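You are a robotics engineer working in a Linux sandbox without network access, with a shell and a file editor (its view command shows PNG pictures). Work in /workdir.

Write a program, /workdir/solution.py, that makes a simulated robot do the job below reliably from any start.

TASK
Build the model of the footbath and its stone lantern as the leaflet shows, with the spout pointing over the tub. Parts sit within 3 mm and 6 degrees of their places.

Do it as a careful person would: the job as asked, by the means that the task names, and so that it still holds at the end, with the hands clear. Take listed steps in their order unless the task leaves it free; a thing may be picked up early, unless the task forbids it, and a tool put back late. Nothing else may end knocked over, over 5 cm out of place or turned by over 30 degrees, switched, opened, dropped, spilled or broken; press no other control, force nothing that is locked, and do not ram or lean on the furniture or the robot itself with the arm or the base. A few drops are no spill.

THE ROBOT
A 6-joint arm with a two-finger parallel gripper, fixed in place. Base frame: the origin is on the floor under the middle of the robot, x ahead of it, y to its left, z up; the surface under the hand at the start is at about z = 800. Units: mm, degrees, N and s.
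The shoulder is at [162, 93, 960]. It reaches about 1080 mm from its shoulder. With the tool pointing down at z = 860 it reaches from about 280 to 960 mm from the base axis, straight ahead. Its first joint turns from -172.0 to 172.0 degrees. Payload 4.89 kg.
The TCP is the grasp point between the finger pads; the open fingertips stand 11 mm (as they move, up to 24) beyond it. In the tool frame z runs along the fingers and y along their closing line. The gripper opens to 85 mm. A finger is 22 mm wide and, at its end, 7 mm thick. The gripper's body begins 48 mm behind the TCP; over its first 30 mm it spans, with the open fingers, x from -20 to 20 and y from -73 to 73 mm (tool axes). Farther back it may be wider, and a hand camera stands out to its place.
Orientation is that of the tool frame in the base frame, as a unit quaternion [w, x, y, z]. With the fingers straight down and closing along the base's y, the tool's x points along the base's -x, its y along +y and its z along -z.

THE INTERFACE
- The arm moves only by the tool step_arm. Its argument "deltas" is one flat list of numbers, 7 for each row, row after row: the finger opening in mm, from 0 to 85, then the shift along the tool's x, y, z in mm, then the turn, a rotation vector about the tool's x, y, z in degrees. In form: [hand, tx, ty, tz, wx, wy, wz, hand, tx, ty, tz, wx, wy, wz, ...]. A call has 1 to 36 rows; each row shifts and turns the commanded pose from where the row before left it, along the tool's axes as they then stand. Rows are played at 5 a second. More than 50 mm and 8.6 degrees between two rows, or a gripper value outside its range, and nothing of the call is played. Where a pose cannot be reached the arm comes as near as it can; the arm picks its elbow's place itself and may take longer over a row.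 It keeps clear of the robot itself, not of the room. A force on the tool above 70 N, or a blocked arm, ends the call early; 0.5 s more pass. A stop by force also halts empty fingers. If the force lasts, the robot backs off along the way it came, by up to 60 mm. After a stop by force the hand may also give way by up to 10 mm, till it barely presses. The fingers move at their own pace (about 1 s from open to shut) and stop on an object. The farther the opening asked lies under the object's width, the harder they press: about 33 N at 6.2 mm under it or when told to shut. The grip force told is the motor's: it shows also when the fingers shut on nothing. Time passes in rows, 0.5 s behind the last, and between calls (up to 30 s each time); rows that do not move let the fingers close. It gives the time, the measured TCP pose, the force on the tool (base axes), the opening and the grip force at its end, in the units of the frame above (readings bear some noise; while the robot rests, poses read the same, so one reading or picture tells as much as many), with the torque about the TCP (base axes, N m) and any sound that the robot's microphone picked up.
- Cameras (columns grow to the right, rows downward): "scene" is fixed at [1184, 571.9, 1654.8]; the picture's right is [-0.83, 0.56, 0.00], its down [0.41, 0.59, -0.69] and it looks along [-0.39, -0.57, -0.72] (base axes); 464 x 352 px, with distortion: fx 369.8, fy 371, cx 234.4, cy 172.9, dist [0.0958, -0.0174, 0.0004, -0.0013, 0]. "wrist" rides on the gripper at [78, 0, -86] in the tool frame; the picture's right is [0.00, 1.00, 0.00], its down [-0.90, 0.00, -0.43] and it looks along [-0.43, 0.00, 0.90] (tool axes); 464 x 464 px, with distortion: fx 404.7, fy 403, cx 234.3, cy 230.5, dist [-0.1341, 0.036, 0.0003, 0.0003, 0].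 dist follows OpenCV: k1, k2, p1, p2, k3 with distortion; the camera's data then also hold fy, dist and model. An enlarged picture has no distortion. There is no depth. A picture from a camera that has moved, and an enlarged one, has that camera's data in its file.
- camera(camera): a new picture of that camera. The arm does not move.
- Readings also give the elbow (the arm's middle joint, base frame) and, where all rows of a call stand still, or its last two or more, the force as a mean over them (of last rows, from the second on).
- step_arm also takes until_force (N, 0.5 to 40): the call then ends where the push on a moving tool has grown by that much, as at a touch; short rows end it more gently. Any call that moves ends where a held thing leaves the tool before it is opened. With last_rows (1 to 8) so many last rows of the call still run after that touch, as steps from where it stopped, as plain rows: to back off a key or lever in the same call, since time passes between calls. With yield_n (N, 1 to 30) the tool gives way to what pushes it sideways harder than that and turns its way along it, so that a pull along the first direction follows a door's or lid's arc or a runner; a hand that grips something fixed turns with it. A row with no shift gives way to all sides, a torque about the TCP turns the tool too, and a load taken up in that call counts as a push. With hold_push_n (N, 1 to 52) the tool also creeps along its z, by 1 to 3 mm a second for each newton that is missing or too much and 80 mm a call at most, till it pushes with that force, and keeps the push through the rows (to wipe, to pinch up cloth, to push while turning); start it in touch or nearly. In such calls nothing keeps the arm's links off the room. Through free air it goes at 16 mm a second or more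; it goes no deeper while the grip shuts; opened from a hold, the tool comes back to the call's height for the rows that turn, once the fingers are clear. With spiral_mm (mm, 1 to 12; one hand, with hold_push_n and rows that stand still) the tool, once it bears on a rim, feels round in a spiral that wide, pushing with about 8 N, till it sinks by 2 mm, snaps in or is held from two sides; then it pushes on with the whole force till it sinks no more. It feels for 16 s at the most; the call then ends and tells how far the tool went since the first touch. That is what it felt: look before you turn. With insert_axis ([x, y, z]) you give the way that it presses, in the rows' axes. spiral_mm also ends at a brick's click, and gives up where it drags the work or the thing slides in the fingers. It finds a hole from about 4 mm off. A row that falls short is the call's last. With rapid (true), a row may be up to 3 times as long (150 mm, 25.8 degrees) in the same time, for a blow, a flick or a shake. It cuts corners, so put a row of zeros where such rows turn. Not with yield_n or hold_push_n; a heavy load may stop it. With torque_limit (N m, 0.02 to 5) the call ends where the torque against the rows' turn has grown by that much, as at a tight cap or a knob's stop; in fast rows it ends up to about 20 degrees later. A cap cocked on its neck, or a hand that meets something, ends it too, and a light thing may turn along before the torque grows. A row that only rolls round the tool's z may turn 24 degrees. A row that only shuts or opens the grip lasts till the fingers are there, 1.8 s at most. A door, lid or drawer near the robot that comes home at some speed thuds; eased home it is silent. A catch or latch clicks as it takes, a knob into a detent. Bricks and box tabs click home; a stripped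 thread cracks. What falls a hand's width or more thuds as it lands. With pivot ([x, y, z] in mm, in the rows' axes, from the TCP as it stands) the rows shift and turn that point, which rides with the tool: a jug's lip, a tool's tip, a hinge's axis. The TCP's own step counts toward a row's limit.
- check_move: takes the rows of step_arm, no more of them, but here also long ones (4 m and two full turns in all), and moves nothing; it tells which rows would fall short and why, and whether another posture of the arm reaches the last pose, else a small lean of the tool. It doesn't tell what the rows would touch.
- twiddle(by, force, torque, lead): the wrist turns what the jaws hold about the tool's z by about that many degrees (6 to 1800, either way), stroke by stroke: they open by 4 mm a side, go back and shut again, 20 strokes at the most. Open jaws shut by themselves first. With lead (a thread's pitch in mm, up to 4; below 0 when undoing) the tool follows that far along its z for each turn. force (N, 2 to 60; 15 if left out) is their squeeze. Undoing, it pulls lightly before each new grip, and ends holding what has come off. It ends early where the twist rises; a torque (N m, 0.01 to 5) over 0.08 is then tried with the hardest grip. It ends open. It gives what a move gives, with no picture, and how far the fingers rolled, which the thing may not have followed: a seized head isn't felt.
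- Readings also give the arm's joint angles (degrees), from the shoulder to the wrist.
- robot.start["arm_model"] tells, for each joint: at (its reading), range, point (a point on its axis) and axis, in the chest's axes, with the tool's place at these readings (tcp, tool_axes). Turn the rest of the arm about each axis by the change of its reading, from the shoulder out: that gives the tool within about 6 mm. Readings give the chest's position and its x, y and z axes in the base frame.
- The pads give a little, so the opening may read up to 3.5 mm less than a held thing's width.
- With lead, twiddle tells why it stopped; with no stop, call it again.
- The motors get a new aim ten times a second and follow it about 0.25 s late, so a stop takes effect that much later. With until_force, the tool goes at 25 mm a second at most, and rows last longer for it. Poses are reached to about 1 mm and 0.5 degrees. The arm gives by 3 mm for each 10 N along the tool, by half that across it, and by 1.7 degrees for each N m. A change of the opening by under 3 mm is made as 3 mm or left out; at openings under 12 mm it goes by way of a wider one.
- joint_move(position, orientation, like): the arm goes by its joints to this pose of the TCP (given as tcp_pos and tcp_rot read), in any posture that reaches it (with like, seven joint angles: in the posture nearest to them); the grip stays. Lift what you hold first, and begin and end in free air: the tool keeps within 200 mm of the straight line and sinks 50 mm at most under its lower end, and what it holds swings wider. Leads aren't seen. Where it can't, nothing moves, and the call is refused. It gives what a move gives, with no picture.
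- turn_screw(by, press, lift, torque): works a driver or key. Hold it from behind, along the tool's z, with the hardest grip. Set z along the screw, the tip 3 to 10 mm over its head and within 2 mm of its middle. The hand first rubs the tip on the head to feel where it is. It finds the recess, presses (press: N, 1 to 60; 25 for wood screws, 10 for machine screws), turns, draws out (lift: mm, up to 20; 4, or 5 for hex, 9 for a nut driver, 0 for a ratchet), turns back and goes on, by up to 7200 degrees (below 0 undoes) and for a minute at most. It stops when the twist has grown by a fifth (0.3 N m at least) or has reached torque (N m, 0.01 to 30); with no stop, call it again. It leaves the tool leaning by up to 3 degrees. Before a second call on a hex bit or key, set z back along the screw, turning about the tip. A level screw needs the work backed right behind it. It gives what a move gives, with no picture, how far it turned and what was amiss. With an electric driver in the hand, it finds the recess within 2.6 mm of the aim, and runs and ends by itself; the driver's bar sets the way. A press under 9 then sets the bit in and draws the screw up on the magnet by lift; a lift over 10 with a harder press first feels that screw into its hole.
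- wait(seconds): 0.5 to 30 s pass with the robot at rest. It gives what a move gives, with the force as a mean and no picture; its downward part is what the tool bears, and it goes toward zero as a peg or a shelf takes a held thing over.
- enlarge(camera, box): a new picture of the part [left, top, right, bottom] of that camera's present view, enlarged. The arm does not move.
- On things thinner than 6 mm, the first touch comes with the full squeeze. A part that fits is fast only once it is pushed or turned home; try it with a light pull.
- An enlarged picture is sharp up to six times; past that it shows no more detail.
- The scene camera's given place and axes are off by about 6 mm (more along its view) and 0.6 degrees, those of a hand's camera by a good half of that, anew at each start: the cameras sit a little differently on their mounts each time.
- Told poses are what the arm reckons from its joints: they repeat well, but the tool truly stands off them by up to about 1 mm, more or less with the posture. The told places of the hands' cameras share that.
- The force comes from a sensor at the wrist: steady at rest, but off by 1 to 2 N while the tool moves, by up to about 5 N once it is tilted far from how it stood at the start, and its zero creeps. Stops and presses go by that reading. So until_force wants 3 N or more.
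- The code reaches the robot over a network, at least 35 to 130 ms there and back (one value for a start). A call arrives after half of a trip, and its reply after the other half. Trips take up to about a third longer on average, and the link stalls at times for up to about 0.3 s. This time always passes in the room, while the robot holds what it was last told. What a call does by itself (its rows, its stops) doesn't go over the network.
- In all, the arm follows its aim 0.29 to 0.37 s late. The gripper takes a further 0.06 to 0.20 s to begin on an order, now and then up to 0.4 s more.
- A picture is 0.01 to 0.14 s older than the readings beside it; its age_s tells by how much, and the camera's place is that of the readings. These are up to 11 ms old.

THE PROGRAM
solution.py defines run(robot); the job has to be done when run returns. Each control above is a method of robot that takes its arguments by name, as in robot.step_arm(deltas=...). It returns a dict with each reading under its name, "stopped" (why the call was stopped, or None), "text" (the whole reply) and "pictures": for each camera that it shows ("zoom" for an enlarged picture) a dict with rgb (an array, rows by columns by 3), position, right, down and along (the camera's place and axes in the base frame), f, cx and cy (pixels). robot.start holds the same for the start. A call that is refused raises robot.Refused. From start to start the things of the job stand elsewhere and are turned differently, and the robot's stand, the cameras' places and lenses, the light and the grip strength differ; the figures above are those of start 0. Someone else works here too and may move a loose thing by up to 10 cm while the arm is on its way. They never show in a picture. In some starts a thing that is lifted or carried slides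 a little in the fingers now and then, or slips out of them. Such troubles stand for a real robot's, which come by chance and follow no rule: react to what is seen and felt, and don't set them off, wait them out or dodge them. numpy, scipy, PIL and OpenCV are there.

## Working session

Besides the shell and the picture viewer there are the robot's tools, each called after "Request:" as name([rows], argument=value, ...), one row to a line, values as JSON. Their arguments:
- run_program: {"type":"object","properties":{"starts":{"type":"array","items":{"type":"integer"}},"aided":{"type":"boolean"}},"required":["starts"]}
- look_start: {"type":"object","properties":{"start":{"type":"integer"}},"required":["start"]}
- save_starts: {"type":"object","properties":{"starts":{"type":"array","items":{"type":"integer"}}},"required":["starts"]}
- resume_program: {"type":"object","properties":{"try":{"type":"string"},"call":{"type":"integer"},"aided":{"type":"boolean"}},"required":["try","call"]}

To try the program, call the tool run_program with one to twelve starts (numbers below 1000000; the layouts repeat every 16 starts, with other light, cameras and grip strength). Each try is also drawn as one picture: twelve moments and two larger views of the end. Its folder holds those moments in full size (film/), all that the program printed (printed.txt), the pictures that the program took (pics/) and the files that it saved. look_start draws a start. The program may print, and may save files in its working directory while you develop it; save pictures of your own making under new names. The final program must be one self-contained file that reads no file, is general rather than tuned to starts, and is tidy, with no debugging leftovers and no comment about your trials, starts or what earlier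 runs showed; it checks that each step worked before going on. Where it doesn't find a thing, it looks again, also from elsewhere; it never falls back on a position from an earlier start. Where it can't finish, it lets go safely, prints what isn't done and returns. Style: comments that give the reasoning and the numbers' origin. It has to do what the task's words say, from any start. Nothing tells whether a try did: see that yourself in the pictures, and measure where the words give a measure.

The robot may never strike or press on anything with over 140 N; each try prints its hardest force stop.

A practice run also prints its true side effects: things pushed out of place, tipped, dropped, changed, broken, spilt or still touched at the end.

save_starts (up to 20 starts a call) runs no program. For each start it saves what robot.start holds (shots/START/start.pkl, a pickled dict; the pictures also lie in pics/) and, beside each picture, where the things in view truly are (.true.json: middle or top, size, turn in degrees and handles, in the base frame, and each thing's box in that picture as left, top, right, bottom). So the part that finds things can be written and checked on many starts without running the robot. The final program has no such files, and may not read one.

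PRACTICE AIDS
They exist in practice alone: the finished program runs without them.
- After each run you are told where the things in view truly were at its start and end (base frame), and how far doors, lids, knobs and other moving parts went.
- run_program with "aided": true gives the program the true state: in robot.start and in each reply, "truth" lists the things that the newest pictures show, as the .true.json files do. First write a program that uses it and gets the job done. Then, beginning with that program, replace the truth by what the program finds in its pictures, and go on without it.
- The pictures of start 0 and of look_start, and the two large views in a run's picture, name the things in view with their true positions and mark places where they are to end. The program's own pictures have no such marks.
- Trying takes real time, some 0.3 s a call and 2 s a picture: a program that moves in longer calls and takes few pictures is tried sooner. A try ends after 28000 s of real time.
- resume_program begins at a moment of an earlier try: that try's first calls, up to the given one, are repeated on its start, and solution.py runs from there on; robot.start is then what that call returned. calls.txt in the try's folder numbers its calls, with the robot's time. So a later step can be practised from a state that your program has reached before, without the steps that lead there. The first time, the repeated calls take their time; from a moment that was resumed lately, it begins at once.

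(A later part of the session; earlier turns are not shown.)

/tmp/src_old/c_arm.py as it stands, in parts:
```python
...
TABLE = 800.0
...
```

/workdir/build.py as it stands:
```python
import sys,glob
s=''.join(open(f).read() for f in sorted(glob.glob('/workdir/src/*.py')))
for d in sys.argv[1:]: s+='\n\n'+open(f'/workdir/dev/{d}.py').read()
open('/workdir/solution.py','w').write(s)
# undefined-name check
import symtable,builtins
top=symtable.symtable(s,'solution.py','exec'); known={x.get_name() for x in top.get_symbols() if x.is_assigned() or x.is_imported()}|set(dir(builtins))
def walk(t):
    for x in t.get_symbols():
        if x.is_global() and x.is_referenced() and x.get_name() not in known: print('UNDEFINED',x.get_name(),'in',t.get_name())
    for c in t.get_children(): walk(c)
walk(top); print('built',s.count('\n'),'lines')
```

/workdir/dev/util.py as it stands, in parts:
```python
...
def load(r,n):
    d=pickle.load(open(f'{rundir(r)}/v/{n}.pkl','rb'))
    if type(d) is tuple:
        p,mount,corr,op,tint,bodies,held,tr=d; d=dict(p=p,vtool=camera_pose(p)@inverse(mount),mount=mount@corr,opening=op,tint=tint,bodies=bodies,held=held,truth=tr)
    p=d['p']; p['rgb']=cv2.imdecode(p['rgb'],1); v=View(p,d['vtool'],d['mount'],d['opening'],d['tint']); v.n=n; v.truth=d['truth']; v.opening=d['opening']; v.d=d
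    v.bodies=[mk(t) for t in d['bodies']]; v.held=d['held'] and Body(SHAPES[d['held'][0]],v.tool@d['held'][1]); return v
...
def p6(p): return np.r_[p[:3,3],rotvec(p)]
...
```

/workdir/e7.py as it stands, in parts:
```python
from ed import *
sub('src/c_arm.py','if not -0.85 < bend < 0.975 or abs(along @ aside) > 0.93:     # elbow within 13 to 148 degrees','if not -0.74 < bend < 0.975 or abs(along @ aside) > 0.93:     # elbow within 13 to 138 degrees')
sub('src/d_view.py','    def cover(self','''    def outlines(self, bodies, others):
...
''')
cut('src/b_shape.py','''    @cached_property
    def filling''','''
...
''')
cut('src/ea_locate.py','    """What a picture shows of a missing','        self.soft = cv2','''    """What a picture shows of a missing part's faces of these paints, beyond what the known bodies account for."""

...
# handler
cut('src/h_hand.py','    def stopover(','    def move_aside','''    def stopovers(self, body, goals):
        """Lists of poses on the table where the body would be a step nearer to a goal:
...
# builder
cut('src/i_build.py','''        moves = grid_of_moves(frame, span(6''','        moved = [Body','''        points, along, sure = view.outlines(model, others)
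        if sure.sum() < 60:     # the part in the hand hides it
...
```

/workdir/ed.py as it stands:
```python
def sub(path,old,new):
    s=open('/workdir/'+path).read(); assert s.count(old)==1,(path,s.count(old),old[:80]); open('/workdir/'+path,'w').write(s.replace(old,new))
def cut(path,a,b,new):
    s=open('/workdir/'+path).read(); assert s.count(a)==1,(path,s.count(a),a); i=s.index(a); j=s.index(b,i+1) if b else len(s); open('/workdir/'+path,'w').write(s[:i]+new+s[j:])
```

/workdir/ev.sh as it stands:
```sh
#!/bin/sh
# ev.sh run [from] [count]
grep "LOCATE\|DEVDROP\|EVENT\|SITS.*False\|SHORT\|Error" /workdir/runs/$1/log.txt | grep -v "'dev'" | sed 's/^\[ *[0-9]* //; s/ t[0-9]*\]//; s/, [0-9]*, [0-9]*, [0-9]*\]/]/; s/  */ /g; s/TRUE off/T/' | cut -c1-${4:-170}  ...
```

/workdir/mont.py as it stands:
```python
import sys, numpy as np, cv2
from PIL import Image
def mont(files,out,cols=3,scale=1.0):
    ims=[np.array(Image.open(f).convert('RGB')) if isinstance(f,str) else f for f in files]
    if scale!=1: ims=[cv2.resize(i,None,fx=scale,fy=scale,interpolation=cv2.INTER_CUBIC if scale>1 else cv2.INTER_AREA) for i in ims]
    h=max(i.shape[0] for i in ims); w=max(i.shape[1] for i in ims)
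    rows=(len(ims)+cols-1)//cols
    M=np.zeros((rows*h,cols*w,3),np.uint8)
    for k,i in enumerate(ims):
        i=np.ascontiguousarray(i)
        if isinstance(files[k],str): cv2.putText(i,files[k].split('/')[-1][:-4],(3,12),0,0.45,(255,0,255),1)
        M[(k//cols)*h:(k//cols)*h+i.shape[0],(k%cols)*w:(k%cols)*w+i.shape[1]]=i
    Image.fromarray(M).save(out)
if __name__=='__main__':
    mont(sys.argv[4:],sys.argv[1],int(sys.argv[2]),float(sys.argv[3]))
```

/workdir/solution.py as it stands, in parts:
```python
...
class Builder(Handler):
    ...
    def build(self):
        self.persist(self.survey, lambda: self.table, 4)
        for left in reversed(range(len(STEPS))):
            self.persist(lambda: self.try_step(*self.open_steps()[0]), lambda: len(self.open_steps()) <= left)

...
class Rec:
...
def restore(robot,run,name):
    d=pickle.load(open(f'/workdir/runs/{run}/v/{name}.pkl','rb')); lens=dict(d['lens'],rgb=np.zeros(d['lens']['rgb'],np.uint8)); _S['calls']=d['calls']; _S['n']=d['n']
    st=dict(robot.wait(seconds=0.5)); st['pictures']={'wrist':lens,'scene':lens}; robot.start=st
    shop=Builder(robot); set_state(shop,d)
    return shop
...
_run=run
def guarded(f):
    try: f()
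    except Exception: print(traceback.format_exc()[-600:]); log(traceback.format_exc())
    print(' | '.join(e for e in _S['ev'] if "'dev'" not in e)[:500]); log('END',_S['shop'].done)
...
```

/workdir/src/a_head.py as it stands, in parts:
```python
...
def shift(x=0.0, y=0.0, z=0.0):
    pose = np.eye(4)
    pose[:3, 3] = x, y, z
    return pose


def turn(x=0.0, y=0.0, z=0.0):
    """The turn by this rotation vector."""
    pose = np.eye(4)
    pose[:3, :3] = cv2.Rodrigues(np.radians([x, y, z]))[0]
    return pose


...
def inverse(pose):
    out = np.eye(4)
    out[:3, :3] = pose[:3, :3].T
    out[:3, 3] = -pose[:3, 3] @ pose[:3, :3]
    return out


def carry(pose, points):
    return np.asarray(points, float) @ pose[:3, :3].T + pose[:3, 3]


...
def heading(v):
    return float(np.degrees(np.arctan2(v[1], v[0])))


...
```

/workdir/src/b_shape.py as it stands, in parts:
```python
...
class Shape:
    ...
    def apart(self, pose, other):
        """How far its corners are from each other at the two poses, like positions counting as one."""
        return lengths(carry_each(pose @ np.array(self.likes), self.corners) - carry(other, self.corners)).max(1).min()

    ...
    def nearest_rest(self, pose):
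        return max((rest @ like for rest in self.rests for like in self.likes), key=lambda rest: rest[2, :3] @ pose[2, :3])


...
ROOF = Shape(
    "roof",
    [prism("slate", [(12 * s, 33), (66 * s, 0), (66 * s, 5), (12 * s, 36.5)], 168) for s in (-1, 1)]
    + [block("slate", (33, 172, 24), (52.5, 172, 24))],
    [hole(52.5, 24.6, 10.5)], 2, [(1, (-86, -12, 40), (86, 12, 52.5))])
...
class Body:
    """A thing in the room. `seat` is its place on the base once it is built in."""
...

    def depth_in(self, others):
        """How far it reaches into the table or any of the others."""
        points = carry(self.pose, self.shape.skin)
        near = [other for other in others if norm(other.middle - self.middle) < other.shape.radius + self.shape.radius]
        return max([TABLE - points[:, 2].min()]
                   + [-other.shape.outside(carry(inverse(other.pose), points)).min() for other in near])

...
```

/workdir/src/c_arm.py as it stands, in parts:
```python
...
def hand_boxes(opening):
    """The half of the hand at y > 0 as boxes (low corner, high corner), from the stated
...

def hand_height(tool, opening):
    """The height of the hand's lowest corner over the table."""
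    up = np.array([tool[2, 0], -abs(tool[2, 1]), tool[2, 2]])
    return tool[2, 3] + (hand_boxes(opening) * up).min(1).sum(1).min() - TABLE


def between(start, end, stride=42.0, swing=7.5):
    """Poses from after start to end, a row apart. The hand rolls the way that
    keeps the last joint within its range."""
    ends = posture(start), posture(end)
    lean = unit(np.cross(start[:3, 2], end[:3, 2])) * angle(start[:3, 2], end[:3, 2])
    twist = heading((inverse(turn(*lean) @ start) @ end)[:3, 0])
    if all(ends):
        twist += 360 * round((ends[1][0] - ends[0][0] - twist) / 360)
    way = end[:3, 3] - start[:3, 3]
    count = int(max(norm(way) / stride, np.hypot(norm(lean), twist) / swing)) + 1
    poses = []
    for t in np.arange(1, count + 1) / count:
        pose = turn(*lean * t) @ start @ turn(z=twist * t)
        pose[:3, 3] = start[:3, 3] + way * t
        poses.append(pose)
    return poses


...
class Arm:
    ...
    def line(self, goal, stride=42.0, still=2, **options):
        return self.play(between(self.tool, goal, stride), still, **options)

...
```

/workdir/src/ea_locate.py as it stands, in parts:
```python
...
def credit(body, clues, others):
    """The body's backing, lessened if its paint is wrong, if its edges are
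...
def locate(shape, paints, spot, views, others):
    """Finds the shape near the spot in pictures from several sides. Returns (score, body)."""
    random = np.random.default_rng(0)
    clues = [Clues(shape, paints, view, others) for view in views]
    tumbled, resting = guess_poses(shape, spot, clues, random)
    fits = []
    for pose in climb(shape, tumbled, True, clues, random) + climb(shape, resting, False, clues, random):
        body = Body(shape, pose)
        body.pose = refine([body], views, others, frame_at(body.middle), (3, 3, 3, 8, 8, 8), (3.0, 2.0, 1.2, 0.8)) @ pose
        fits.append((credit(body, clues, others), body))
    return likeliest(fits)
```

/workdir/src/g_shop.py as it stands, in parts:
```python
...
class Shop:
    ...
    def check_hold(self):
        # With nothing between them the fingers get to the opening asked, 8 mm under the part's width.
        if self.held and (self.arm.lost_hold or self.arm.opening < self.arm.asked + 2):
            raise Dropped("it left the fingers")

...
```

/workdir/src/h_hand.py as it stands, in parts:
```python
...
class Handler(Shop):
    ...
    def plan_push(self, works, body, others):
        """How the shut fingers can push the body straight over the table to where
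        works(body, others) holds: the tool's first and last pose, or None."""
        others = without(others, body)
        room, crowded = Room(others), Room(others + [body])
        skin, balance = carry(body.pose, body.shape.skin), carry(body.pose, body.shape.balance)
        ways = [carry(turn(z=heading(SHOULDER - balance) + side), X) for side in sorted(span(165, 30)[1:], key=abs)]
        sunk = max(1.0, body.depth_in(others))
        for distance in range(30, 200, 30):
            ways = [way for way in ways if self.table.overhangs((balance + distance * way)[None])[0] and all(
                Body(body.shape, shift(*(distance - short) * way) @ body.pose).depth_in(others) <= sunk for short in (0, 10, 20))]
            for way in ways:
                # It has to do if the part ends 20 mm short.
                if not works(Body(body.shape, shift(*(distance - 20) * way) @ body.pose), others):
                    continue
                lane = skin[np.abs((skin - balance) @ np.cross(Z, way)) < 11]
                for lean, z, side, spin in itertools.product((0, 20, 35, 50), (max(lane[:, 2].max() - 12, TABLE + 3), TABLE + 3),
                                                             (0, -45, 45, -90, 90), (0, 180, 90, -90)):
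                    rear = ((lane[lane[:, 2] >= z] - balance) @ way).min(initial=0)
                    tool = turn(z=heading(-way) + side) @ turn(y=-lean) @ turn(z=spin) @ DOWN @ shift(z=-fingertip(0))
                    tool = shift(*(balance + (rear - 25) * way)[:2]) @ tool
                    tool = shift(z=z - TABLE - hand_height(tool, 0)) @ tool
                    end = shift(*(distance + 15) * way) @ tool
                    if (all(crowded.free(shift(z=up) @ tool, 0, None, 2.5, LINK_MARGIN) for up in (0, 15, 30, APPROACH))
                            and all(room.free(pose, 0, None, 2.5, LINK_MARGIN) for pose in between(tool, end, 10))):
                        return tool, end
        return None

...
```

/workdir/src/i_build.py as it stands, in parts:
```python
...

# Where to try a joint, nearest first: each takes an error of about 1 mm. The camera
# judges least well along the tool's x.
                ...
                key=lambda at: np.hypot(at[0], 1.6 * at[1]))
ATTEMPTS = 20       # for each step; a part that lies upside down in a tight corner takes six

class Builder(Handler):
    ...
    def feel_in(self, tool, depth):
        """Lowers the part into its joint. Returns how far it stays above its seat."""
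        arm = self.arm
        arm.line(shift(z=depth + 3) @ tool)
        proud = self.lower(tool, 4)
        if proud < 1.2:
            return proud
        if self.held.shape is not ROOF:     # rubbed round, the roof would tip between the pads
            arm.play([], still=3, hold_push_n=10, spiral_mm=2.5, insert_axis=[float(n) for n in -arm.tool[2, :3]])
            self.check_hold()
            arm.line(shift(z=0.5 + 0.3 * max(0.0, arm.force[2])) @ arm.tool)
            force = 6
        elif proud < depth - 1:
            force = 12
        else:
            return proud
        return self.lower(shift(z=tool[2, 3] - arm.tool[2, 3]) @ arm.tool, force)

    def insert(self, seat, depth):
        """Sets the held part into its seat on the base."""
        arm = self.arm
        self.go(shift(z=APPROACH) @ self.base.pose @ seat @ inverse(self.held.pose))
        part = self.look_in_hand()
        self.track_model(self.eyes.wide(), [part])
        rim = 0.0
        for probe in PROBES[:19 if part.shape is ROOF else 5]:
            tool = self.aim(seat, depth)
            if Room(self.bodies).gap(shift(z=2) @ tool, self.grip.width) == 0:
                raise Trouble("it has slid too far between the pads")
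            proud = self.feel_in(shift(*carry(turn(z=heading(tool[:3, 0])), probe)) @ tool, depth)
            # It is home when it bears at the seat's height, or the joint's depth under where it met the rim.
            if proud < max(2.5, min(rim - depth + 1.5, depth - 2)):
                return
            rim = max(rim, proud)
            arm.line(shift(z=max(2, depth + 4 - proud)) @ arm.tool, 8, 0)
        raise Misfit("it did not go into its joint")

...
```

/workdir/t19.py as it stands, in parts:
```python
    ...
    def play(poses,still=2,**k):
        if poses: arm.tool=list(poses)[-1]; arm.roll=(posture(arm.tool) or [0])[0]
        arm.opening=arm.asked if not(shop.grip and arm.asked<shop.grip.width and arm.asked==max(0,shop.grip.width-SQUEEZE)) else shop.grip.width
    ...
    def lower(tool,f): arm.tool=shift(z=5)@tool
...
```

```bash
cd /workdir && export OMP_NUM_THREADS=1 OPENBLAS_NUM_THREADS=1 && cat > e8.py <<'EOF'
from ed import *
cut('src/c_arm.py','def hand_height(','def between(','''def hand_height(tool, opening, boxes=slice(None)):
    """The height over the table of the lowest corner of the hand, or of some of its boxes."""
    up = np.array([tool[2, 0], -abs(tool[2, 1]), tool[2, 2]])
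    return tool[2, 3] + (hand_boxes(opening)[boxes] * up).min(1).sum(1).min() - TABLE


''')
sub('src/h_hand.py','''                    tool = shift(z=z - TABLE - hand_height(tool, 0)) @ tool
''','''                    tool = shift(z=z - TABLE - hand_height(tool, 0, [0])) @ tool      # the pads reach down to z
''')
cut('src/i_build.py','# Where to try a joint','ATTEMPTS =','''# Where to try a joint, nearest first: each try takes an error of about 0.6 mm. The camera
# judges least well along the tool's x.
PROBES = sorted(((i + j / 2, 0.87 * j, 0) for i in range(-3, 4) for j in range(-1, 2)),
                key=lambda at: np.hypot(at[0], 1.3 * at[1]))
''')
cut('src/i_build.py','        if proud < 1.2:','    def insert(','''        if proud < 1.2 or self.held.shape is ROOF:      # pressed and rubbed round, the roof would tip between the pads
            return proud
        arm.play([], still=3, hold_push_n=10, spiral_mm=2.5, insert_axis=[float(n) for n in -arm.tool[2, :3]])
        self.check_hold()
        arm.line(shift(z=0.5 + 0.3 * max(0.0, arm.force[2])) @ arm.tool)
        return self.lower(shift(z=tool[2, 3] - arm.tool[2, 3]) @ arm.tool, 6)

''')
sub('src/i_build.py','PROBES[:19 if part.shape is ROOF else 5]','PROBES[:13 if part.shape is ROOF else 5]')
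EOF
python3 e8.py; timeout 500 python3 t19.py 15 | cut -c1-400; ./ev.sh 030_start100 1 14 200; ./ev.sh 030_start105 1 3 200
```

```text
15 46s shove roof [ 291.  -998.   826.2] yaw -2.0 tilt 0 [-30. 132.   0.] lean 50
c77 EVENT shove False spout [ 846. -566.3 820. ] yaw 26.9 tilt 0
c77 EVENT slide 153.0
c84 EVENT park roof [ 461.3 -401. 826.2] yaw 0.0 tilt 0
c260 EVENT Dropped('it left the fingers')
c272 LOCATE short beam [812. 94. 802.] [108] 0.80 short beam [810.4 93.3 807.7] yaw -33.2 tilt 90 T [ 0.6 -0.3 0.3] tilt 90 (mine 90) 3.0s
c272 EVENT slide 422.0
c291 EVENT park short beam [841.2 19.1 857. ] yaw -150.0 tilt 90
c515 EVENT Misfit('it did not go into its joint')
c515 EVENT park roof [721.1 179. 826.2] yaw -0.0 tilt 0
c574 EVENT park stone pillar [ 781.2 -241. 822.8] yaw 90.0 tilt 0
c635 EVENT slide 0.0
c56 EVENT Dropped('it left the fingers')
c68 LOCATE tub [ 787. -298. 802.] [35] 0.91 tub [ 789.3 -298.4 808.3] yaw -8.4 tilt 0 T [-0.3 0.4 -0.3] tilt 0 (mine 0) 3.9s
c122 EVENT shove False bench [ 861.3 -511.1 812.5] yaw 97.8 tilt 0
```

```bash
cd /workdir && cat > res.sh <<'EOF'
#!/bin/sh
# res.sh RUN CALL [more dev names]: build a solution.py that goes on from state cCALL of that run
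cd /workdir; cat > dev/res.py <<E
def run(robot):
    def go():
        r=Rec(robot); shop=restore(r,'$1','c$2'); globals()['Builder']=lambda robot:shop; _run(r)
    guarded(go)
E
shift; shift; python3 build.py log "$@" res
EOF
chmod +x res.sh; ./res.sh 030_start111 348
```

```text
built 2208 lines
```

Request:
resume_program(try="030_start111", call=348, aided=true)

```text
start 111: the program ran to its end; ended at 857 s after 136 calls; force stops 0; side effects: none; picture: runs/031_start111/film.png
truly, at the start (base frame, mm): model tub middle [768.0, -486.0, 808.0], turned -121.0 degrees; model bench middle [366.0, -549.0, 813.0], turned 104.0 degrees; model bench middle [485.0, -391.0, 813.0], turned -138.0 degrees; model post middle [727.0, -365.0, 855.0], turned -134.0 degrees; model post middle [692.0, -400.0, 855.0], turned -134.0 degrees; model post middle [657.0, -436.0, 855.0], turned -134.0 degrees; model post middle [622.0, -472.0, 855.0], turned -134.0 degrees; bamboo spout middle [559.0, -299.0, 820.0], turned 98.0 degrees; short beam middle [404.0, -605.0, 805.0], turned 36.0 degrees; white gable middle [677.0, -351.0, 833.0], turned -134.0 degrees; short beam middle [302.0, -795.0, 805.0], turned -132.0 degrees; white gable middle [607.0, -422.0, 833.0], turned -134.0 degrees; long beam middle [39.0, -852.0, 805.0], turned 24.0 degrees; long beam middle [233.0, -744.0, 805.0], turned -136.0 degrees; long beam middle [200.0, -834.0, 805.0], turned -136.0 degrees; model roof middle [292.0, -998.0, 827.0], turned -2.0 degrees
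truly, at the end (base frame, mm): model tub middle [521.0, -645.0, 820.0], turned -135.0 degrees; model bench middle [497.0, -621.0, 825.0], turned -135.0 degrees; model post middle [532.0, -574.0, 855.0], turned -135.0 degrees; model post middle [450.0, -656.0, 855.0], turned -135.0 degrees; model post middle [591.0, -633.0, 855.0], turned -135.0 degrees; bamboo spout middle [549.0, -617.0, 828.0], turned -135.0 degrees; short beam middle [562.0, -604.0, 885.0], turned -45.0 degrees; model roof middle [522.0, -643.0, 920.0], turned 45.0 degrees; steam vent middle [522.0, -644.0, 956.0], turned 45.0 degrees; stone pillar middle [411.0, -693.0, 831.0], turned -45.0 degrees; stone light box middle [411.0, -693.0, 859.0], turned -135.0 degrees; stone hat middle [411.0, -692.0, 879.0], turned -45.0 degrees; model base middle [505.0, -661.0, 809.0], turned -135.0 degrees; leaflet middle [657.0, -840.0, 933.0], turned -132.0 degrees; parts holder middle [642.0, -387.0, 809.0], turned -134.0 degrees
The footbath and its lantern are built.
15:c353 shove True roof [ 292.9 -997.2  826.2] yaw -2.4 tilt 0 | 19:c444 Trouble('it is no longer where it was')
```

```bash
cd /workdir && awk '/STEP 15/{f=1} /STEP 17/{f=0} f' runs/031_start111/log.txt | grep -v "face" | sed 's/^\[ *[0-9]* //; s/ t[0-9]*\]//; s/  */ /g' | cut -c1-170 | tail -28; cat > t25.py <<'EOF'
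exec(open('dev/util.py').read())
r=sys.argv[1]; ns=sorted(int(f.split('/')[-1][:-4]) for f in glob.glob(f'runs/{r}/v/[0-9]*.pkl'))
last={}
for n in ns:
    d=pickle.load(open(f'runs/{r}/v/{n}.pkl','rb'))
    for t in d['truth'] or []:
        if t['name'] in('model roof','model base','steam vent') and last.get(t['name'])!=t['centre']: last[t['name']]=t['centre']; print(n,t['name'],t['centre'],t['yaw'],t['tilt'],[p6(b[1])[[0,1,5]] for b in d['bodies'] if b[0]=='base'])
EOF
python3 t25.py 031_start111 | tail -12
```

```text
c366 track v151 0.75 roof [ 260.6 -872.9 825.5] yaw -169.4 tilt 1 moved [-0.13 0.1 -0.01] TRUE off [ 0.4 -0.1 1.5] tilt 0 (mine 1)
c366 plan roof [ 260.6 -872.9 825.5] yaw -169.4 tilt 1 w 24.0 at [ 0. 0. 60.] lean [1, 0] cost 1.26 rolls [-96, -109] 0.2s
c368 step_arm 8 {'until_force': 5} -> - tcp [ 261. -872.7 858.3] F [-0.16 0.63 0.57] op 32.5 
c369 track v152 0.76 roof [ 260.7 -873.1 825.5] yaw -169.1 tilt 1 moved [ 0.04 -0.22 -0. ] TRUE off [0.3 0.1 1.5] tilt 0 (mine 1)
c371 took; opening 24.0 held vs grip [-0.04 0. 0.25 0. -0.29 0. ]
c373 inhand v153 [-0.03 -0.16 0.24 0.03 -0.33 0.12] sup 0.74 TRUE off [0.4 0. 1.4] tilt 1 (mine 0) 0.5s
c376 inhand v155 [-0.03 -0.23 0.24 -0.01 -0.38 0.16] sup 0.76 TRUE off [-0.7 -0.2 1.6] tilt 0 (mine 0) 0.5s
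c376 refine v155 base [0. 0. 0. 0. 0. 0.] sup 0.00 0.1s
c378 step_arm 10 {'until_force': 4} -> stopped in row 10: touch tcp [ 521.4 -644. 953.2] F [-0.3 0.8 0.5] op 24.0 
c378 lower 4: proud 0.3 off [0.18 0.31]
c382 SITS v157 roof True 0.89 TRUE off [-0.8 -0.1 1.1] tilt 0 (mine 0)
c382 STEP 16 steam vent
c382 plan steam vent [ 764.2 -184.9 819. ] yaw 132.3 tilt 0 w 46.0 at [ 0. 0. 40.14] lean [0, 0] cost 1.31 rolls [-68, -19] 0.4s
c384 track v158 0.97 steam vent [ 763.4 -185.5 818.9] yaw 132.3 tilt 0 moved [-0.84 -0.65 -0.1 ] 
c384 plan steam vent [ 763.4 -185.5 818.9] yaw 132.3 tilt 0 w 46.0 at [ 0. 0. 40.14] lean [0, 0] cost 1.31 rolls [-68, -19] 0.3s
c386 step_arm 8 {'until_force': 5} -> - tcp [ 763.5 -185.9 839.8] F [-0.44 1.14 0.68] op 54.0 
c387 track v159 0.98 steam vent [ 763.1 -185.7 818.7] yaw 132.2 tilt 0 moved [-0.32 -0.17 -0.17] 
c389 took; opening 46.0 held vs grip [ 0.14 0. 0.24 0. -0.35 0. ]
c391 inhand v160 [-0.03 0.04 0.27 0. -0.35 -0.15] sup 0.98 0.0s
c392 refine v161 base [ 0.16 0.22 -0.11 -0. 0. 0.04] sup 0.96 0.1s
c394 inhand v162 [-0.07 0.05 0.31 -0. -0.34 -0.17] sup 0.99 0.0s
c394 refine v162 base [ 0.3 0.5 -0.08 -0. -0. -0.05] sup 0.00 0.1s
c396 step_arm 13 {'until_force': 4} -> stopped in row 11: touch tcp [ 522. -643.2 976.7] F [-0.8 0.2 1.5] op 46.0 
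c396 lower 4: proud 1.3 off [-0.12 -0.03]
c397 step_arm 4 {'hold_push_n': 10, 'spiral_mm': 2.5} -> stopped in row 4: it sank and bears again, or is held from two sides tcp [ 522.2 -643.3 968.2] F [-0.86 0.8 6.43]
c399 step_arm 2 {'until_force': 6} -> - tcp [ 522.3 -643.2 971.2] F [-0.6 0.6 0.1] op 45.6 
c399 lower 6: proud -4.2 off [ 0.1 -0.2]
c403 SITS v164 steam vent True 1.00 
146 model roof [261.0, -873.0, 827.0] 11.0 0 [array([ 521.47, -644.45, -134.83])]
153 model roof [522.0, -644.0, 969.0] 45.0 1 [array([ 521.47, -644.45, -134.83])]
155 model roof [521.0, -645.0, 931.0] 45.0 0 [array([ 521.47, -644.45, -134.83])]
156 model roof [521.0, -644.0, 920.0] 45.0 0 [array([ 521.47, -644.45, -134.83])]
163 model roof [522.0, -643.0, 920.0] 45.0 0 [array([ 521.97, -643.68, -134.62])]
```

```bash
cd /workdir && export OMP_NUM_THREADS=1 OPENBLAS_NUM_THREADS=1 && cat > e8.py <<'EOF'
from ed import *
sub('src/i_build.py','if proud < 1.2 or','if proud < 2 or')
sub('src/ea_locate.py','''        fits.append((credit(body, clues, others), body))
''','''        fits.append((credit(body, clues, others), body.settled()))
''')
sub('src/b_shape.py','''    def depth_in(self, others):''','''    def settled(self):
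        """The same resting on the table, if it is within 2.5 mm of that."""
        rest = self.shape.nearest_rest(self.pose)
        rest = turn(z=heading((self.pose @ inverse(rest))[:3, 0])) @ rest
        rest = shift(*(self.middle - carry(rest, self.shape.middle))[:2]) @ rest
        return Body(self.shape, rest) if self.shape.apart(rest, self.pose) < 2.5 else self

    def depth_in(self, others):''')
EOF
python3 e8.py; python3 t23.py 030_start100 030_start105 031_start111 | cut -c1-150; python3 build.py log
```

```text
030_start100 108 0.80 -> 0.80 short beam [810.4  93.3 808. ] yaw 146.8 tilt 90 (array([ 0.6, -0.3,  0. ]), 90) 2.7s
030_start105 35 0.91 -> 0.91 tub [ 789.3 -298.4  808.5] yaw 171.6 tilt 0 (array([-0.3,  0.4, -0.5]), 0) 2.5s
031_start111 147 0.73 -> 0.74 roof [ 261.5 -872.8  826.2] yaw 10.8 tilt 0 (array([-0.5, -0.2,  0.8]), 0) 3.0s
031_start111 181 0.04 -> 0.10 stone hat [ 557.9 -631.5  855.3] yaw 105.2 tilt 76 [] 2.8s
031_start111 185 0.81 -> 0.81 stone hat [ 476.  -406.6  813.5] yaw -154.5 tilt 0 [] 2.3s
built 2209 lines
```

Request:
run_program(starts=[97,98,101,103,104,106,107,108,109,110], aided=true)

```text
start 97: the program ran to its end; ended at 1039 s after 557 calls; force stops 0; side effects: none; picture: runs/032_start97/film.png
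truly, at the start (base frame, mm): model tub middle [819.0, 0.0, 808.0], turned 40.0 degrees; model bench middle [783.0, 181.0, 813.0], turned -119.0 degrees; model bench middle [562.0, -424.0, 813.0], turned 63.0 degrees; model post middle [746.0, -427.0, 855.0], turned 84.0 degrees; model post middle [752.0, -378.0, 855.0], turned 84.0 degrees; model post middle [757.0, -328.0, 855.0], turned 84.0 degrees; model post middle [763.0, -278.0, 855.0], turned 84.0 degrees; bamboo spout middle [816.0, -174.0, 820.0], turned -159.0 degrees; short beam middle [680.0, 171.0, 805.0], turned 20.0 degrees; white gable middle [794.0, -407.0, 833.0], turned 84.0 degrees; short beam middle [877.0, 155.0, 805.0], turned 102.0 degrees; white gable middle [805.0, -308.0, 833.0], turned 84.0 degrees; long beam middle [883.0, 340.0, 805.0], turned 94.0 degrees; long beam middle [840.0, 399.0, 805.0], turned 91.0 degrees; long beam middle [713.0, 498.0, 805.0], turned 27.0 degrees; model roof middle [610.0, 332.0, 827.0], turned 92.0 degrees
truly, at the end (base frame, mm): model tub middle [675.0, -12.0, 820.0], turned -90.0 degrees; model bench middle [709.0, -13.0, 825.0], turned 90.0 degrees; model post middle [717.0, -71.0, 855.0], turned 90.0 degrees; model post middle [718.0, 45.0, 855.0], turned 90.0 degrees; model post middle [633.0, 45.0, 855.0], turned 90.0 degrees; short beam middle [676.0, 45.0, 885.0], turned 0.0 degrees; model roof middle [676.0, -12.0, 920.0], turned 90.0 degrees; steam vent middle [676.0, -12.0, 956.0], turned 90.0 degrees; stone pillar middle [719.0, 99.0, 831.0], turned -180.0 degrees; stone light box middle [720.0, 99.0, 859.0], turned -90.0 degrees; stone hat middle [720.0, 98.0, 879.0], turned 0.0 degrees; model base middle [676.0, 9.0, 809.0],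 turned 90.0 degrees; leaflet middle [444.0, 7.0, 933.0], turned 92.0 degrees
The footbath and its lantern are built.
0:c141 Dropped('it left the fingers') | 14:c396 shove True long beam [883.4 341.8 805.5] yaw 93.3 tilt 0 | 19:c502 slide 146.0 | 19:c520 park stone hat [ 698.  -229.3  813.5] yaw 60.0 tilt 0 | 20:c545 slide 0.0

start 98: the program ran to its end; ended at 857 s after 464 calls; force stops 0; side effects: none; picture: runs/032_start98/film.png
truly, at the start (base frame, mm): model tub middle [821.0, -160.0, 808.0], turned 77.0 degrees; model bench middle [675.0, -213.0, 813.0], turned 28.0 degrees; model bench middle [772.0, -80.0, 813.0], turned -7.0 degrees; model post middle [670.0, -460.0, 855.0], turned 90.0 degrees; model post middle [670.0, -410.0, 855.0], turned 90.0 degrees; model post middle [670.0, -360.0, 855.0], turned 90.0 degrees; model post middle [670.0, -310.0, 855.0], turned 90.0 degrees; bamboo spout middle [726.0, -533.0, 820.0], turned 155.0 degrees; short beam middle [763.0, 425.0, 805.0], turned 141.0 degrees; white gable middle [715.0, -435.0, 833.0], turned 90.0 degrees; short beam middle [750.0, 192.0, 805.0], turned 91.0 degrees; white gable middle [715.0, -335.0, 833.0], turned 90.0 degrees; long beam middle [826.0, 221.0, 805.0], turned 95.0 degrees; long beam middle [818.0, 45.0, 805.0], turned 74.0 degrees; long beam middle [639.0, 415.0, 805.0], turned -82.0 degrees; model roof middle [635.0, 204.0, 827.0], turned 88.0 degrees
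truly, at the end (base frame, mm): model bench middle [660.0, -62.0, 825.0], turned 90.0 degrees; model post middle [668.0, -120.0, 855.0], turned 90.0 degrees; model post middle [668.0, -4.0, 855.0], turned 90.0 degrees; model post middle [583.0, -120.0, 855.0], turned 90.0 degrees; bamboo spout middle [625.0, -102.0, 828.0], turned 90.0 degrees; short beam middle [626.0, -120.0, 885.0], turned 0.0 degrees; model roof middle [626.0, -62.0, 920.0], turned 90.0 degrees; steam vent middle [625.0, -61.0, 956.0], turned 91.0 degrees; stone pillar middle [670.0, 50.0, 831.0], turned 0.0 degrees; stone hat middle [670.0, 50.0, 879.0], turned 90.0 degrees; model base middle [625.0, -40.0, 809.0], turned 90.0 degrees; leaflet middle [386.0, -42.0, 933.0], turned 91.0 degrees
The footbath and its lantern are built.
1:c69 slide -271.0 | 18:c404 Dropped('it left the fingers') | 20:c452 slide 0.0

start 101: the program ran to its end; ended at 736 s after 428 calls; force stops 0; side effects: none; picture: runs/032_start101/film.png
truly, at the start (base frame, mm): model tub middle [758.0, -20.0, 808.0], turned -136.0 degrees; model bench middle [708.0, -416.0, 813.0], turned 36.0 degrees; model bench middle [355.0, -422.0, 813.0], turned 59.0 degrees; model post middle [770.0, -191.0, 855.0], turned -135.0 degrees; model post middle [735.0, -226.0, 855.0], turned -135.0 degrees; model post middle [700.0, -261.0, 855.0], turned -135.0 degrees; model post middle [664.0, -297.0, 855.0], turned -135.0 degrees; bamboo spout middle [468.0, -347.0, 820.0], turned -104.0 degrees; short beam middle [244.0, -583.0, 805.0], turned -130.0 degrees; white gable middle [721.0, -176.0, 833.0], turned -135.0 degrees; short beam middle [386.0, -689.0, 805.0], turned 160.0 degrees; white gable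 middle [650.0, -247.0, 833.0], turned -135.0 degrees; long beam middle [198.0, -515.0, 805.0], turned 38.0 degrees; long beam middle [98.0, -690.0, 805.0], turned -132.0 degrees; long beam middle [165.0, -754.0, 805.0], turned -134.0 degrees; model roof middle [284.0, -884.0, 827.0], turned -24.0 degrees
truly, at the end (base frame, mm): model tub middle [519.0, -502.0, 820.0], turned -135.0 degrees; model bench middle [494.0, -478.0, 825.0], turned 45.0 degrees; model bench middle [543.0, -526.0, 825.0], turned 45.0 degrees; model post middle [530.0, -431.0, 855.0], turned -135.0 degrees; model post middle [448.0, -514.0, 855.0], turned -135.0 degrees; model post middle [508.0, -573.0, 855.0], turned -135.0 degrees; short beam middle [478.0, -544.0, 885.0], turned -45.0 degrees; white gable middle [478.0, -543.0, 906.0], turned 135.0 degrees; long beam middle [549.0, -532.0, 896.0], turned 45.0 degrees; model roof middle [519.0, -502.0, 920.0], turned 45.0 degrees; steam vent middle [519.0, -503.0, 956.0], turned -135.0 degrees; stone pillar middle [409.0, -551.0, 831.0], turned 136.0 degrees; stone light box middle [409.0, -550.0, 859.0], turned -44.0 degrees; stone hat middle [409.0, -551.0, 879.0], turned -45.0 degrees; model base middle [503.0, -518.0, 809.0], turned -135.0 degrees; leaflet middle [641.0, -701.0, 933.0], turned -134.0 degrees
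The footbath and its lantern are built.

start 103: the program ran to its end; ended at 911 s after 496 calls; force stops 0; side effects: none; picture: runs/032_start103/film.png
truly, at the start (base frame, mm): model tub middle [744.0, -272.0, 808.0], turned -88.0 degrees; model bench middle [860.0, -560.0, 813.0], turned -170.0 degrees; model bench middle [866.0, -267.0, 813.0], turned 19.0 degrees; model post middle [753.0, -503.0, 855.0], turned 86.0 degrees; model post middle [757.0, -453.0, 855.0], turned 86.0 degrees; model post middle [761.0, -403.0, 855.0], turned 86.0 degrees; model post middle [764.0, -353.0, 855.0], turned 86.0 degrees; bamboo spout middle [680.0, -498.0, 820.0], turned 21.0 degrees; short beam middle [779.0, 131.0, 805.0], turned -30.0 degrees; white gable middle [800.0, -481.0, 833.0], turned 86.0 degrees; short beam middle [834.0, 47.0, 805.0], turned 168.0 degrees; white gable middle [807.0, -381.0, 833.0], turned 86.0 degrees; long beam middle [783.0, 354.0, 805.0], turned 71.0 degrees; long beam middle [855.0, 296.0, 805.0], turned -87.0 degrees; long beam middle [639.0, 382.0, 805.0], turned 158.0 degrees; model roof middle [631.0, 200.0, 827.0], turned 90.0 degrees
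truly, at the end (base frame, mm): model tub middle [671.0, -113.0, 820.0], turned -91.0 degrees; model bench middle [705.0, -113.0, 825.0], turned -91.0 degrees; model bench middle [637.0, -112.0, 825.0], turned 89.0 degrees; model post middle [712.0, -171.0, 855.0], turned 90.0 degrees; model post middle [714.0, -55.0, 855.0], turned 89.0 degrees; model post middle [629.0, -170.0, 855.0], turned 89.0 degrees; bamboo spout middle [671.0, -153.0, 828.0], turned 89.0 degrees; white gable middle [671.0, -170.0, 906.0], turned 179.0 degrees; short beam middle [671.0, -171.0, 885.0], turned 179.0 degrees; long beam middle [630.0, -112.0, 896.0], turned -91.0 degrees; model roof middle [672.0, -112.0, 920.0], turned 89.0 degrees; steam vent middle [672.0, -112.0, 956.0], turned 89.0 degrees; stone pillar middle [717.0, -1.0, 831.0], turned 179.0 degrees; stone light box middle [717.0, -2.0, 859.0], turned -91.0 degrees; stone hat middle [717.0, -2.0, 879.0], turned -1.0 degrees; model base middle [671.0, -91.0, 809.0], turned 89.0 degrees
The footbath and its lantern are built.
3:c139 shove False bench [ 860.8 -558.6  812.5] yaw 10.2 tilt 0 | 3:c139 slide 277.0 | 3:c146 park roof [ 463.8 -448.6  826.2] yaw 0.0 tilt 0 | 20:c484 slide 0.0

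start 104: the program ran to its end; ended at 956 s after 515 calls; force stops 0; side effects: none; picture: runs/032_start104/film.png
truly, at the start (base frame, mm): model tub middle [791.0, -269.0, 808.0], turned 97.0 degrees; model bench middle [796.0, -8.0, 813.0], turned 111.0 degrees; model bench middle [538.0, -291.0, 813.0], turned -9.0 degrees; model post middle [654.0, -502.0, 855.0], turned 89.0 degrees; model post middle [655.0, -452.0, 855.0], turned 89.0 degrees; model post middle [655.0, -402.0, 855.0], turned 89.0 degrees; model post middle [656.0, -352.0, 855.0], turned 89.0 degrees; bamboo spout middle [501.0, -492.0, 820.0], turned -29.0 degrees; short beam middle [727.0, -52.0, 805.0], turned -96.0 degrees; white gable middle [699.0, -477.0, 833.0], turned 89.0 degrees; short beam middle [609.0, 118.0, 805.0], turned -175.0 degrees; white gable middle [701.0, -377.0, 833.0], turned 89.0 degrees; long beam middle [758.0, 147.0, 805.0], turned 85.0 degrees; long beam middle [784.0, 326.0, 805.0], turned -58.0 degrees; long beam middle [680.0, 381.0, 805.0], turned -92.0 degrees; model roof middle [500.0, 323.0, 827.0], turned -43.0 degrees
truly, at the end (base frame, mm): model tub middle [625.0, -112.0, 820.0], turned 90.0 degrees; model bench middle [592.0, -112.0, 825.0], turned 90.0 degrees; model bench middle [659.0, -112.0, 825.0], turned 90.0 degrees; model post middle [667.0, -170.0, 855.0], turned 90.0 degrees; model post middle [667.0, -54.0, 855.0], turned 90.0 degrees; model post middle [583.0, -170.0, 855.0], turned 90.0 degrees; bamboo spout middle [625.0, -152.0, 828.0], turned 90.0 degrees; short beam middle [625.0, -170.0, 885.0], turned -180.0 degrees; white gable middle [626.0, -170.0, 906.0], turned 0.0 degrees; long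 beam middle [583.0, -112.0, 896.0], turned 90.0 degrees; model roof middle [625.0, -112.0, 920.0], turned -90.0 degrees; steam vent middle [625.0, -111.0, 956.0], turned 90.0 degrees; stone pillar middle [669.0, 0.0, 831.0], turned 90.0 degrees; stone light box middle [669.0, 0.0, 859.0], turned 90.0 degrees; stone hat middle [670.0, -1.0, 879.0], turned -90.0 degrees; model base middle [625.0, -90.0, 809.0], turned 90.0 degrees
The footbath and its lantern are built.
2:c95 Trouble('it was moved as the hand came') | 16:c400 slide 361.0 | 16:c419 Trouble('there is no clear way') | 16:c420 park steam vent [ 686.1 -270.6  819. ] yaw 150.0 tilt 0 | 20:c502 slide 0.0

start 106: the program ran to its end; ended at 861 s after 453 calls; force stops 0; side effects: none; picture: runs/032_start106/film.png
truly, at the start (base frame, mm): model tub middle [865.0, -162.0, 808.0], turned -85.0 degrees; model bench middle [547.0, -472.0, 813.0], turned 166.0 degrees; model bench middle [848.0, -354.0, 813.0], turned 93.0 degrees; model post middle [715.0, -579.0, 855.0], turned 89.0 degrees; model post middle [715.0, -529.0, 855.0], turned 89.0 degrees; model post middle [716.0, -479.0, 855.0], turned 89.0 degrees; model post middle [717.0, -429.0, 855.0], turned 89.0 degrees; bamboo spout middle [792.0, -362.0, 820.0], turned 118.0 degrees; short beam middle [828.0, 47.0, 805.0], turned 2.0 degrees; white gable middle [760.0, -554.0, 833.0], turned 89.0 degrees; short beam middle [792.0, 178.0, 805.0], turned 83.0 degrees; white gable middle [761.0, -454.0, 833.0], turned 89.0 degrees; long beam middle [899.0, 167.0, 805.0], turned 95.0 degrees; long beam middle [714.0, 224.0, 805.0], turned 97.0 degrees; long beam middle [558.0, 134.0, 805.0], turned 18.0 degrees; model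 roof middle [554.0, 264.0, 827.0], turned 10.0 degrees
truly, at the end (base frame, mm): model tub middle [675.0, -162.0, 820.0], turned -90.0 degrees; model bench middle [710.0, -162.0, 825.0], turned 90.0 degrees; model post middle [717.0, -220.0, 855.0], turned 90.0 degrees; model post middle [717.0, -104.0, 855.0], turned 90.0 degrees; model post middle [633.0, -104.0, 855.0], turned 90.0 degrees; short beam middle [676.0, -105.0, 885.0], turned 0.0 degrees; long beam middle [717.0, -162.0, 896.0], turned 90.0 degrees; long beam middle [634.0, -163.0, 896.0], turned -90.0 degrees; model roof middle [675.0, -162.0, 920.0], turned -90.0 degrees; steam vent middle [675.0, -162.0, 956.0], turned 90.0 degrees; stone pillar middle [719.0, -50.0, 831.0], turned 0.0 degrees; stone light box middle [719.0, -51.0, 859.0], turned -90.0 degrees; stone hat middle [719.0, -51.0, 879.0], turned 90.0 degrees; model base middle [675.0, -140.0, 809.0], turned 90.0 degrees; leaflet middle [470.0, -146.0, 933.0], turned 91.0 degrees
The footbath and its lantern are built.
17:c361 slide 270.0 | 19:c410 Trouble('no grip on it is clear') | 19:c411 slide 329.0 | 20:c441 slide 0.0

start 107: the program ran to its end; ended at 852 s after 475 calls; force stops 0; side effects: none; picture: runs/032_start107/film.png
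truly, at the start (base frame, mm): model tub middle [699.0, -285.0, 808.0], turned 113.0 degrees; model bench middle [857.0, -180.0, 813.0], turned -15.0 degrees; model bench middle [850.0, -33.0, 813.0], turned -90.0 degrees; model post middle [795.0, -465.0, 855.0], turned 92.0 degrees; model post middle [793.0, -415.0, 855.0], turned 92.0 degrees; model post middle [791.0, -365.0, 855.0], turned 92.0 degrees; model post middle [789.0, -315.0, 855.0], turned 92.0 degrees; bamboo spout middle [695.0, -202.0, 820.0], turned 50.0 degrees; short beam middle [924.0, 55.0, 805.0], turned 112.0 degrees; white gable middle [839.0, -438.0, 833.0], turned 92.0 degrees; short beam middle [859.0, 229.0, 805.0], turned -120.0 degrees; white gable middle [835.0, -338.0, 833.0], turned 92.0 degrees; long beam middle [689.0, 384.0, 805.0], turned 20.0 degrees; long beam middle [863.0, 461.0, 805.0], turned -102.0 degrees; long beam middle [792.0, 347.0, 805.0], turned 91.0 degrees; model roof middle [693.0, 223.0, 827.0], turned -97.0 degrees
truly, at the end (base frame, mm): model tub middle [726.0, -62.0, 820.0], turned 90.0 degrees; model bench middle [760.0, -62.0, 825.0], turned -90.0 degrees; model post middle [767.0, -121.0, 855.0], turned 90.0 degrees; model post middle [768.0, -4.0, 855.0], turned 180.0 degrees; model post middle [684.0, -5.0, 855.0], turned 90.0 degrees; short beam middle [725.0, -4.0, 885.0], turned -180.0 degrees; long beam middle [683.0, -63.0, 896.0], turned 90.0 degrees; model roof middle [725.0, -63.0, 920.0], turned -90.0 degrees; steam vent middle [725.0, -63.0, 956.0], turned 89.0 degrees; stone pillar middle [769.0, 49.0, 831.0], turned 91.0 degrees; stone light box middle [769.0, 49.0, 859.0], turned 180.0 degrees; stone hat middle [770.0, 49.0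, 879.0], turned 90.0 degrees; model base middle [725.0, -40.0, 809.0], turned 90.0 degrees; leaflet middle [479.0, -35.0, 933.0], turned 91.0 degrees
The footbath and its lantern are built.
14:c310 Dropped('it left the fingers') | 16:c366 Dropped('it left the fingers') | 17:c395 slide 242.0 | 20:c463 slide 0.0

start 108: the program ran to its end; ended at 729 s after 432 calls; force stops 0; side effects: none; picture: runs/032_start108/film.png
truly, at the start (base frame, mm): model tub middle [793.0, -236.0, 808.0], turned 56.0 degrees; model bench middle [871.0, -191.0, 813.0], turned -93.0 degrees; model bench middle [853.0, -71.0, 813.0], turned 19.0 degrees; model post middle [730.0, -479.0, 855.0], turned 87.0 degrees; model post middle [733.0, -429.0, 855.0], turned 87.0 degrees; model post middle [735.0, -379.0, 855.0], turned 87.0 degrees; model post middle [738.0, -329.0, 855.0], turned 87.0 degrees; bamboo spout middle [760.0, -597.0, 820.0], turned -28.0 degrees; short beam middle [844.0, 15.0, 805.0], turned -8.0 degrees; white gable middle [776.0, -457.0, 833.0], turned 87.0 degrees; short beam middle [671.0, 157.0, 805.0], turned 25.0 degrees; white gable middle [782.0, -357.0, 833.0], turned 87.0 degrees; long beam middle [853.0, 296.0, 805.0], turned -86.0 degrees; long beam middle [700.0, 287.0, 805.0], turned 83.0 degrees; long beam middle [789.0, 318.0, 805.0], turned 84.0 degrees; model roof middle [552.0, 334.0, 827.0], turned 116.0 degrees
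truly, at the end (base frame, mm): model tub middle [675.0, -62.0, 820.0], turned 89.0 degrees; model bench middle [709.0, -62.0, 825.0], turned -91.0 degrees; model post middle [716.0, -120.0, 855.0], turned 90.0 degrees; model post middle [717.0, -4.0, 855.0], turned 90.0 degrees; model post middle [633.0, -3.0, 855.0], turned 90.0 degrees; short beam middle [675.0, -4.0, 885.0], turned 0.0 degrees; model roof middle [675.0, -62.0, 920.0], turned 90.0 degrees; steam vent middle [674.0, -62.0, 956.0], turned -90.0 degrees; stone pillar middle [719.0, 50.0, 831.0], turned 90.0 degrees; stone light box middle [720.0, 50.0, 859.0], turned -180.0 degrees; stone hat middle [719.0, 50.0, 879.0], turned 90.0 degrees; model base middle [675.0, -40.0, 809.0], turned 90.0 degrees; leaflet middle [438.0, -32.0, 933.0], turned 93.0 degrees
The footbath and its lantern are built.

start 109: the program ran to its end; ended at 764 s after 430 calls; force stops 0; side effects: none; picture: runs/032_start109/film.png
truly, at the start (base frame, mm): model tub middle [909.0, 115.0, 808.0], turned 86.0 degrees; model bench middle [897.0, -185.0, 813.0], turned -2.0 degrees; model bench middle [620.0, -41.0, 813.0], turned 106.0 degrees; model post middle [744.0, -435.0, 855.0], turned 92.0 degrees; model post middle [742.0, -385.0, 855.0], turned 92.0 degrees; model post middle [740.0, -335.0, 855.0], turned 92.0 degrees; model post middle [738.0, -285.0, 855.0], turned 92.0 degrees; bamboo spout middle [723.0, -524.0, 820.0], turned 120.0 degrees; short beam middle [816.0, 148.0, 805.0], turned 87.0 degrees; white gable middle [788.0, -408.0, 833.0], turned 92.0 degrees; short beam middle [870.0, -40.0, 805.0], turned -88.0 degrees; white gable middle [784.0, -308.0, 833.0],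 turned 92.0 degrees; long beam middle [772.0, 379.0, 805.0], turned 90.0 degrees; long beam middle [881.0, 360.0, 805.0], turned 55.0 degrees; long beam middle [805.0, 335.0, 805.0], turned 90.0 degrees; model roof middle [625.0, 343.0, 827.0], turned 100.0 degrees
truly, at the end (base frame, mm): model bench middle [759.0, -62.0, 825.0], turned 90.0 degrees; model post middle [768.0, -120.0, 855.0], turned 90.0 degrees; model post middle [767.0, -4.0, 855.0], turned 90.0 degrees; model post middle [683.0, -4.0, 855.0], turned 90.0 degrees; short beam middle [725.0, -4.0, 885.0], turned 0.0 degrees; model roof middle [726.0, -63.0, 920.0], turned 90.0 degrees; steam vent middle [725.0, -63.0, 956.0], turned -90.0 degrees; stone pillar middle [770.0, 50.0, 831.0], turned 90.0 degrees; stone light box middle [612.0, -260.0, 813.0], turned -150.0 degrees; stone hat middle [667.0, -368.0, 813.0], turned 8.0 degrees; model base middle [726.0, -40.0, 809.0], turned 90.0 degrees; leaflet middle [488.0, -68.0, 933.0], turned 91.0 degrees
Stopped, as there is no clear way. Not set: light box, stone hat
18:c415 Trouble('it is no longer where it was') | 18:c427 Trouble('there is no clear way') | 18:c428 Trouble('there is no clear way') | 18:c428 Trouble('there is no clear way') | 18:c428 Trouble('there is no clear way') | 18:c428 Trouble('there is no clear way') | 18:c428 Trouble('there is no clear way') | 18:c428 Trouble('there is no clear way') | 18:c428 Trouble('there is no clear way') | 18:c428 Trouble('there is no clear way') | 18:c428 Trouble('there is no clear way') | 18:c428 Trouble('the

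start 110: the program ran to its end; ended at 732 s after 442 calls; force stops 0; side effects: none; picture: runs/032_start110/film.png
truly, at the start (base frame, mm): model tub middle [779.0, -80.0, 808.0], turned 51.0 degrees; model bench middle [772.0, -213.0, 813.0], turned 121.0 degrees; model bench middle [599.0, -257.0, 813.0], turned 40.0 degrees; model post middle [732.0, -447.0, 855.0], turned 95.0 degrees; model post middle [727.0, -397.0, 855.0], turned 95.0 degrees; model post middle [722.0, -347.0, 855.0], turned 95.0 degrees; model post middle [718.0, -297.0, 855.0], turned 95.0 degrees; bamboo spout middle [669.0, -230.0, 820.0], turned 103.0 degrees; short beam middle [686.0, 154.0, 805.0], turned -88.0 degrees; white gable middle [774.0, -418.0, 833.0], turned 95.0 degrees; short beam middle [786.0, 127.0, 805.0], turned 89.0 degrees; white gable middle [765.0, -318.0, 833.0], turned 95.0 degrees; long beam middle [795.0, 324.0, 805.0], turned -98.0 degrees; long beam middle [738.0, 341.0, 805.0], turned 91.0 degrees; long beam middle [690.0, 365.0, 805.0], turned 88.0 degrees; model roof middle [562.0, 357.0, 827.0], turned -119.0 degrees
truly, at the end (base frame, mm): model bench middle [660.0, -62.0, 825.0], turned 90.0 degrees; model post middle [667.0, -120.0, 855.0], turned 90.0 degrees; model post middle [668.0, -4.0, 855.0], turned 90.0 degrees; model post middle [583.0, -120.0, 855.0], turned 90.0 degrees; model roof middle [626.0, -62.0, 920.0], turned -90.0 degrees; steam vent middle [626.0, -62.0, 956.0], turned 90.0 degrees; stone pillar middle [670.0, 50.0, 831.0], turned -90.0 degrees; stone hat middle [669.0, 50.0, 879.0], turned -90.0 degrees; leaflet middle [415.0, -37.0, 933.0], turned 88.0 degrees; model base middle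 [626.0, -40.0, 809.0], turned 90.0 degrees
The footbath and its lantern are built.
3:c120 Dropped('it left the fingers')
```

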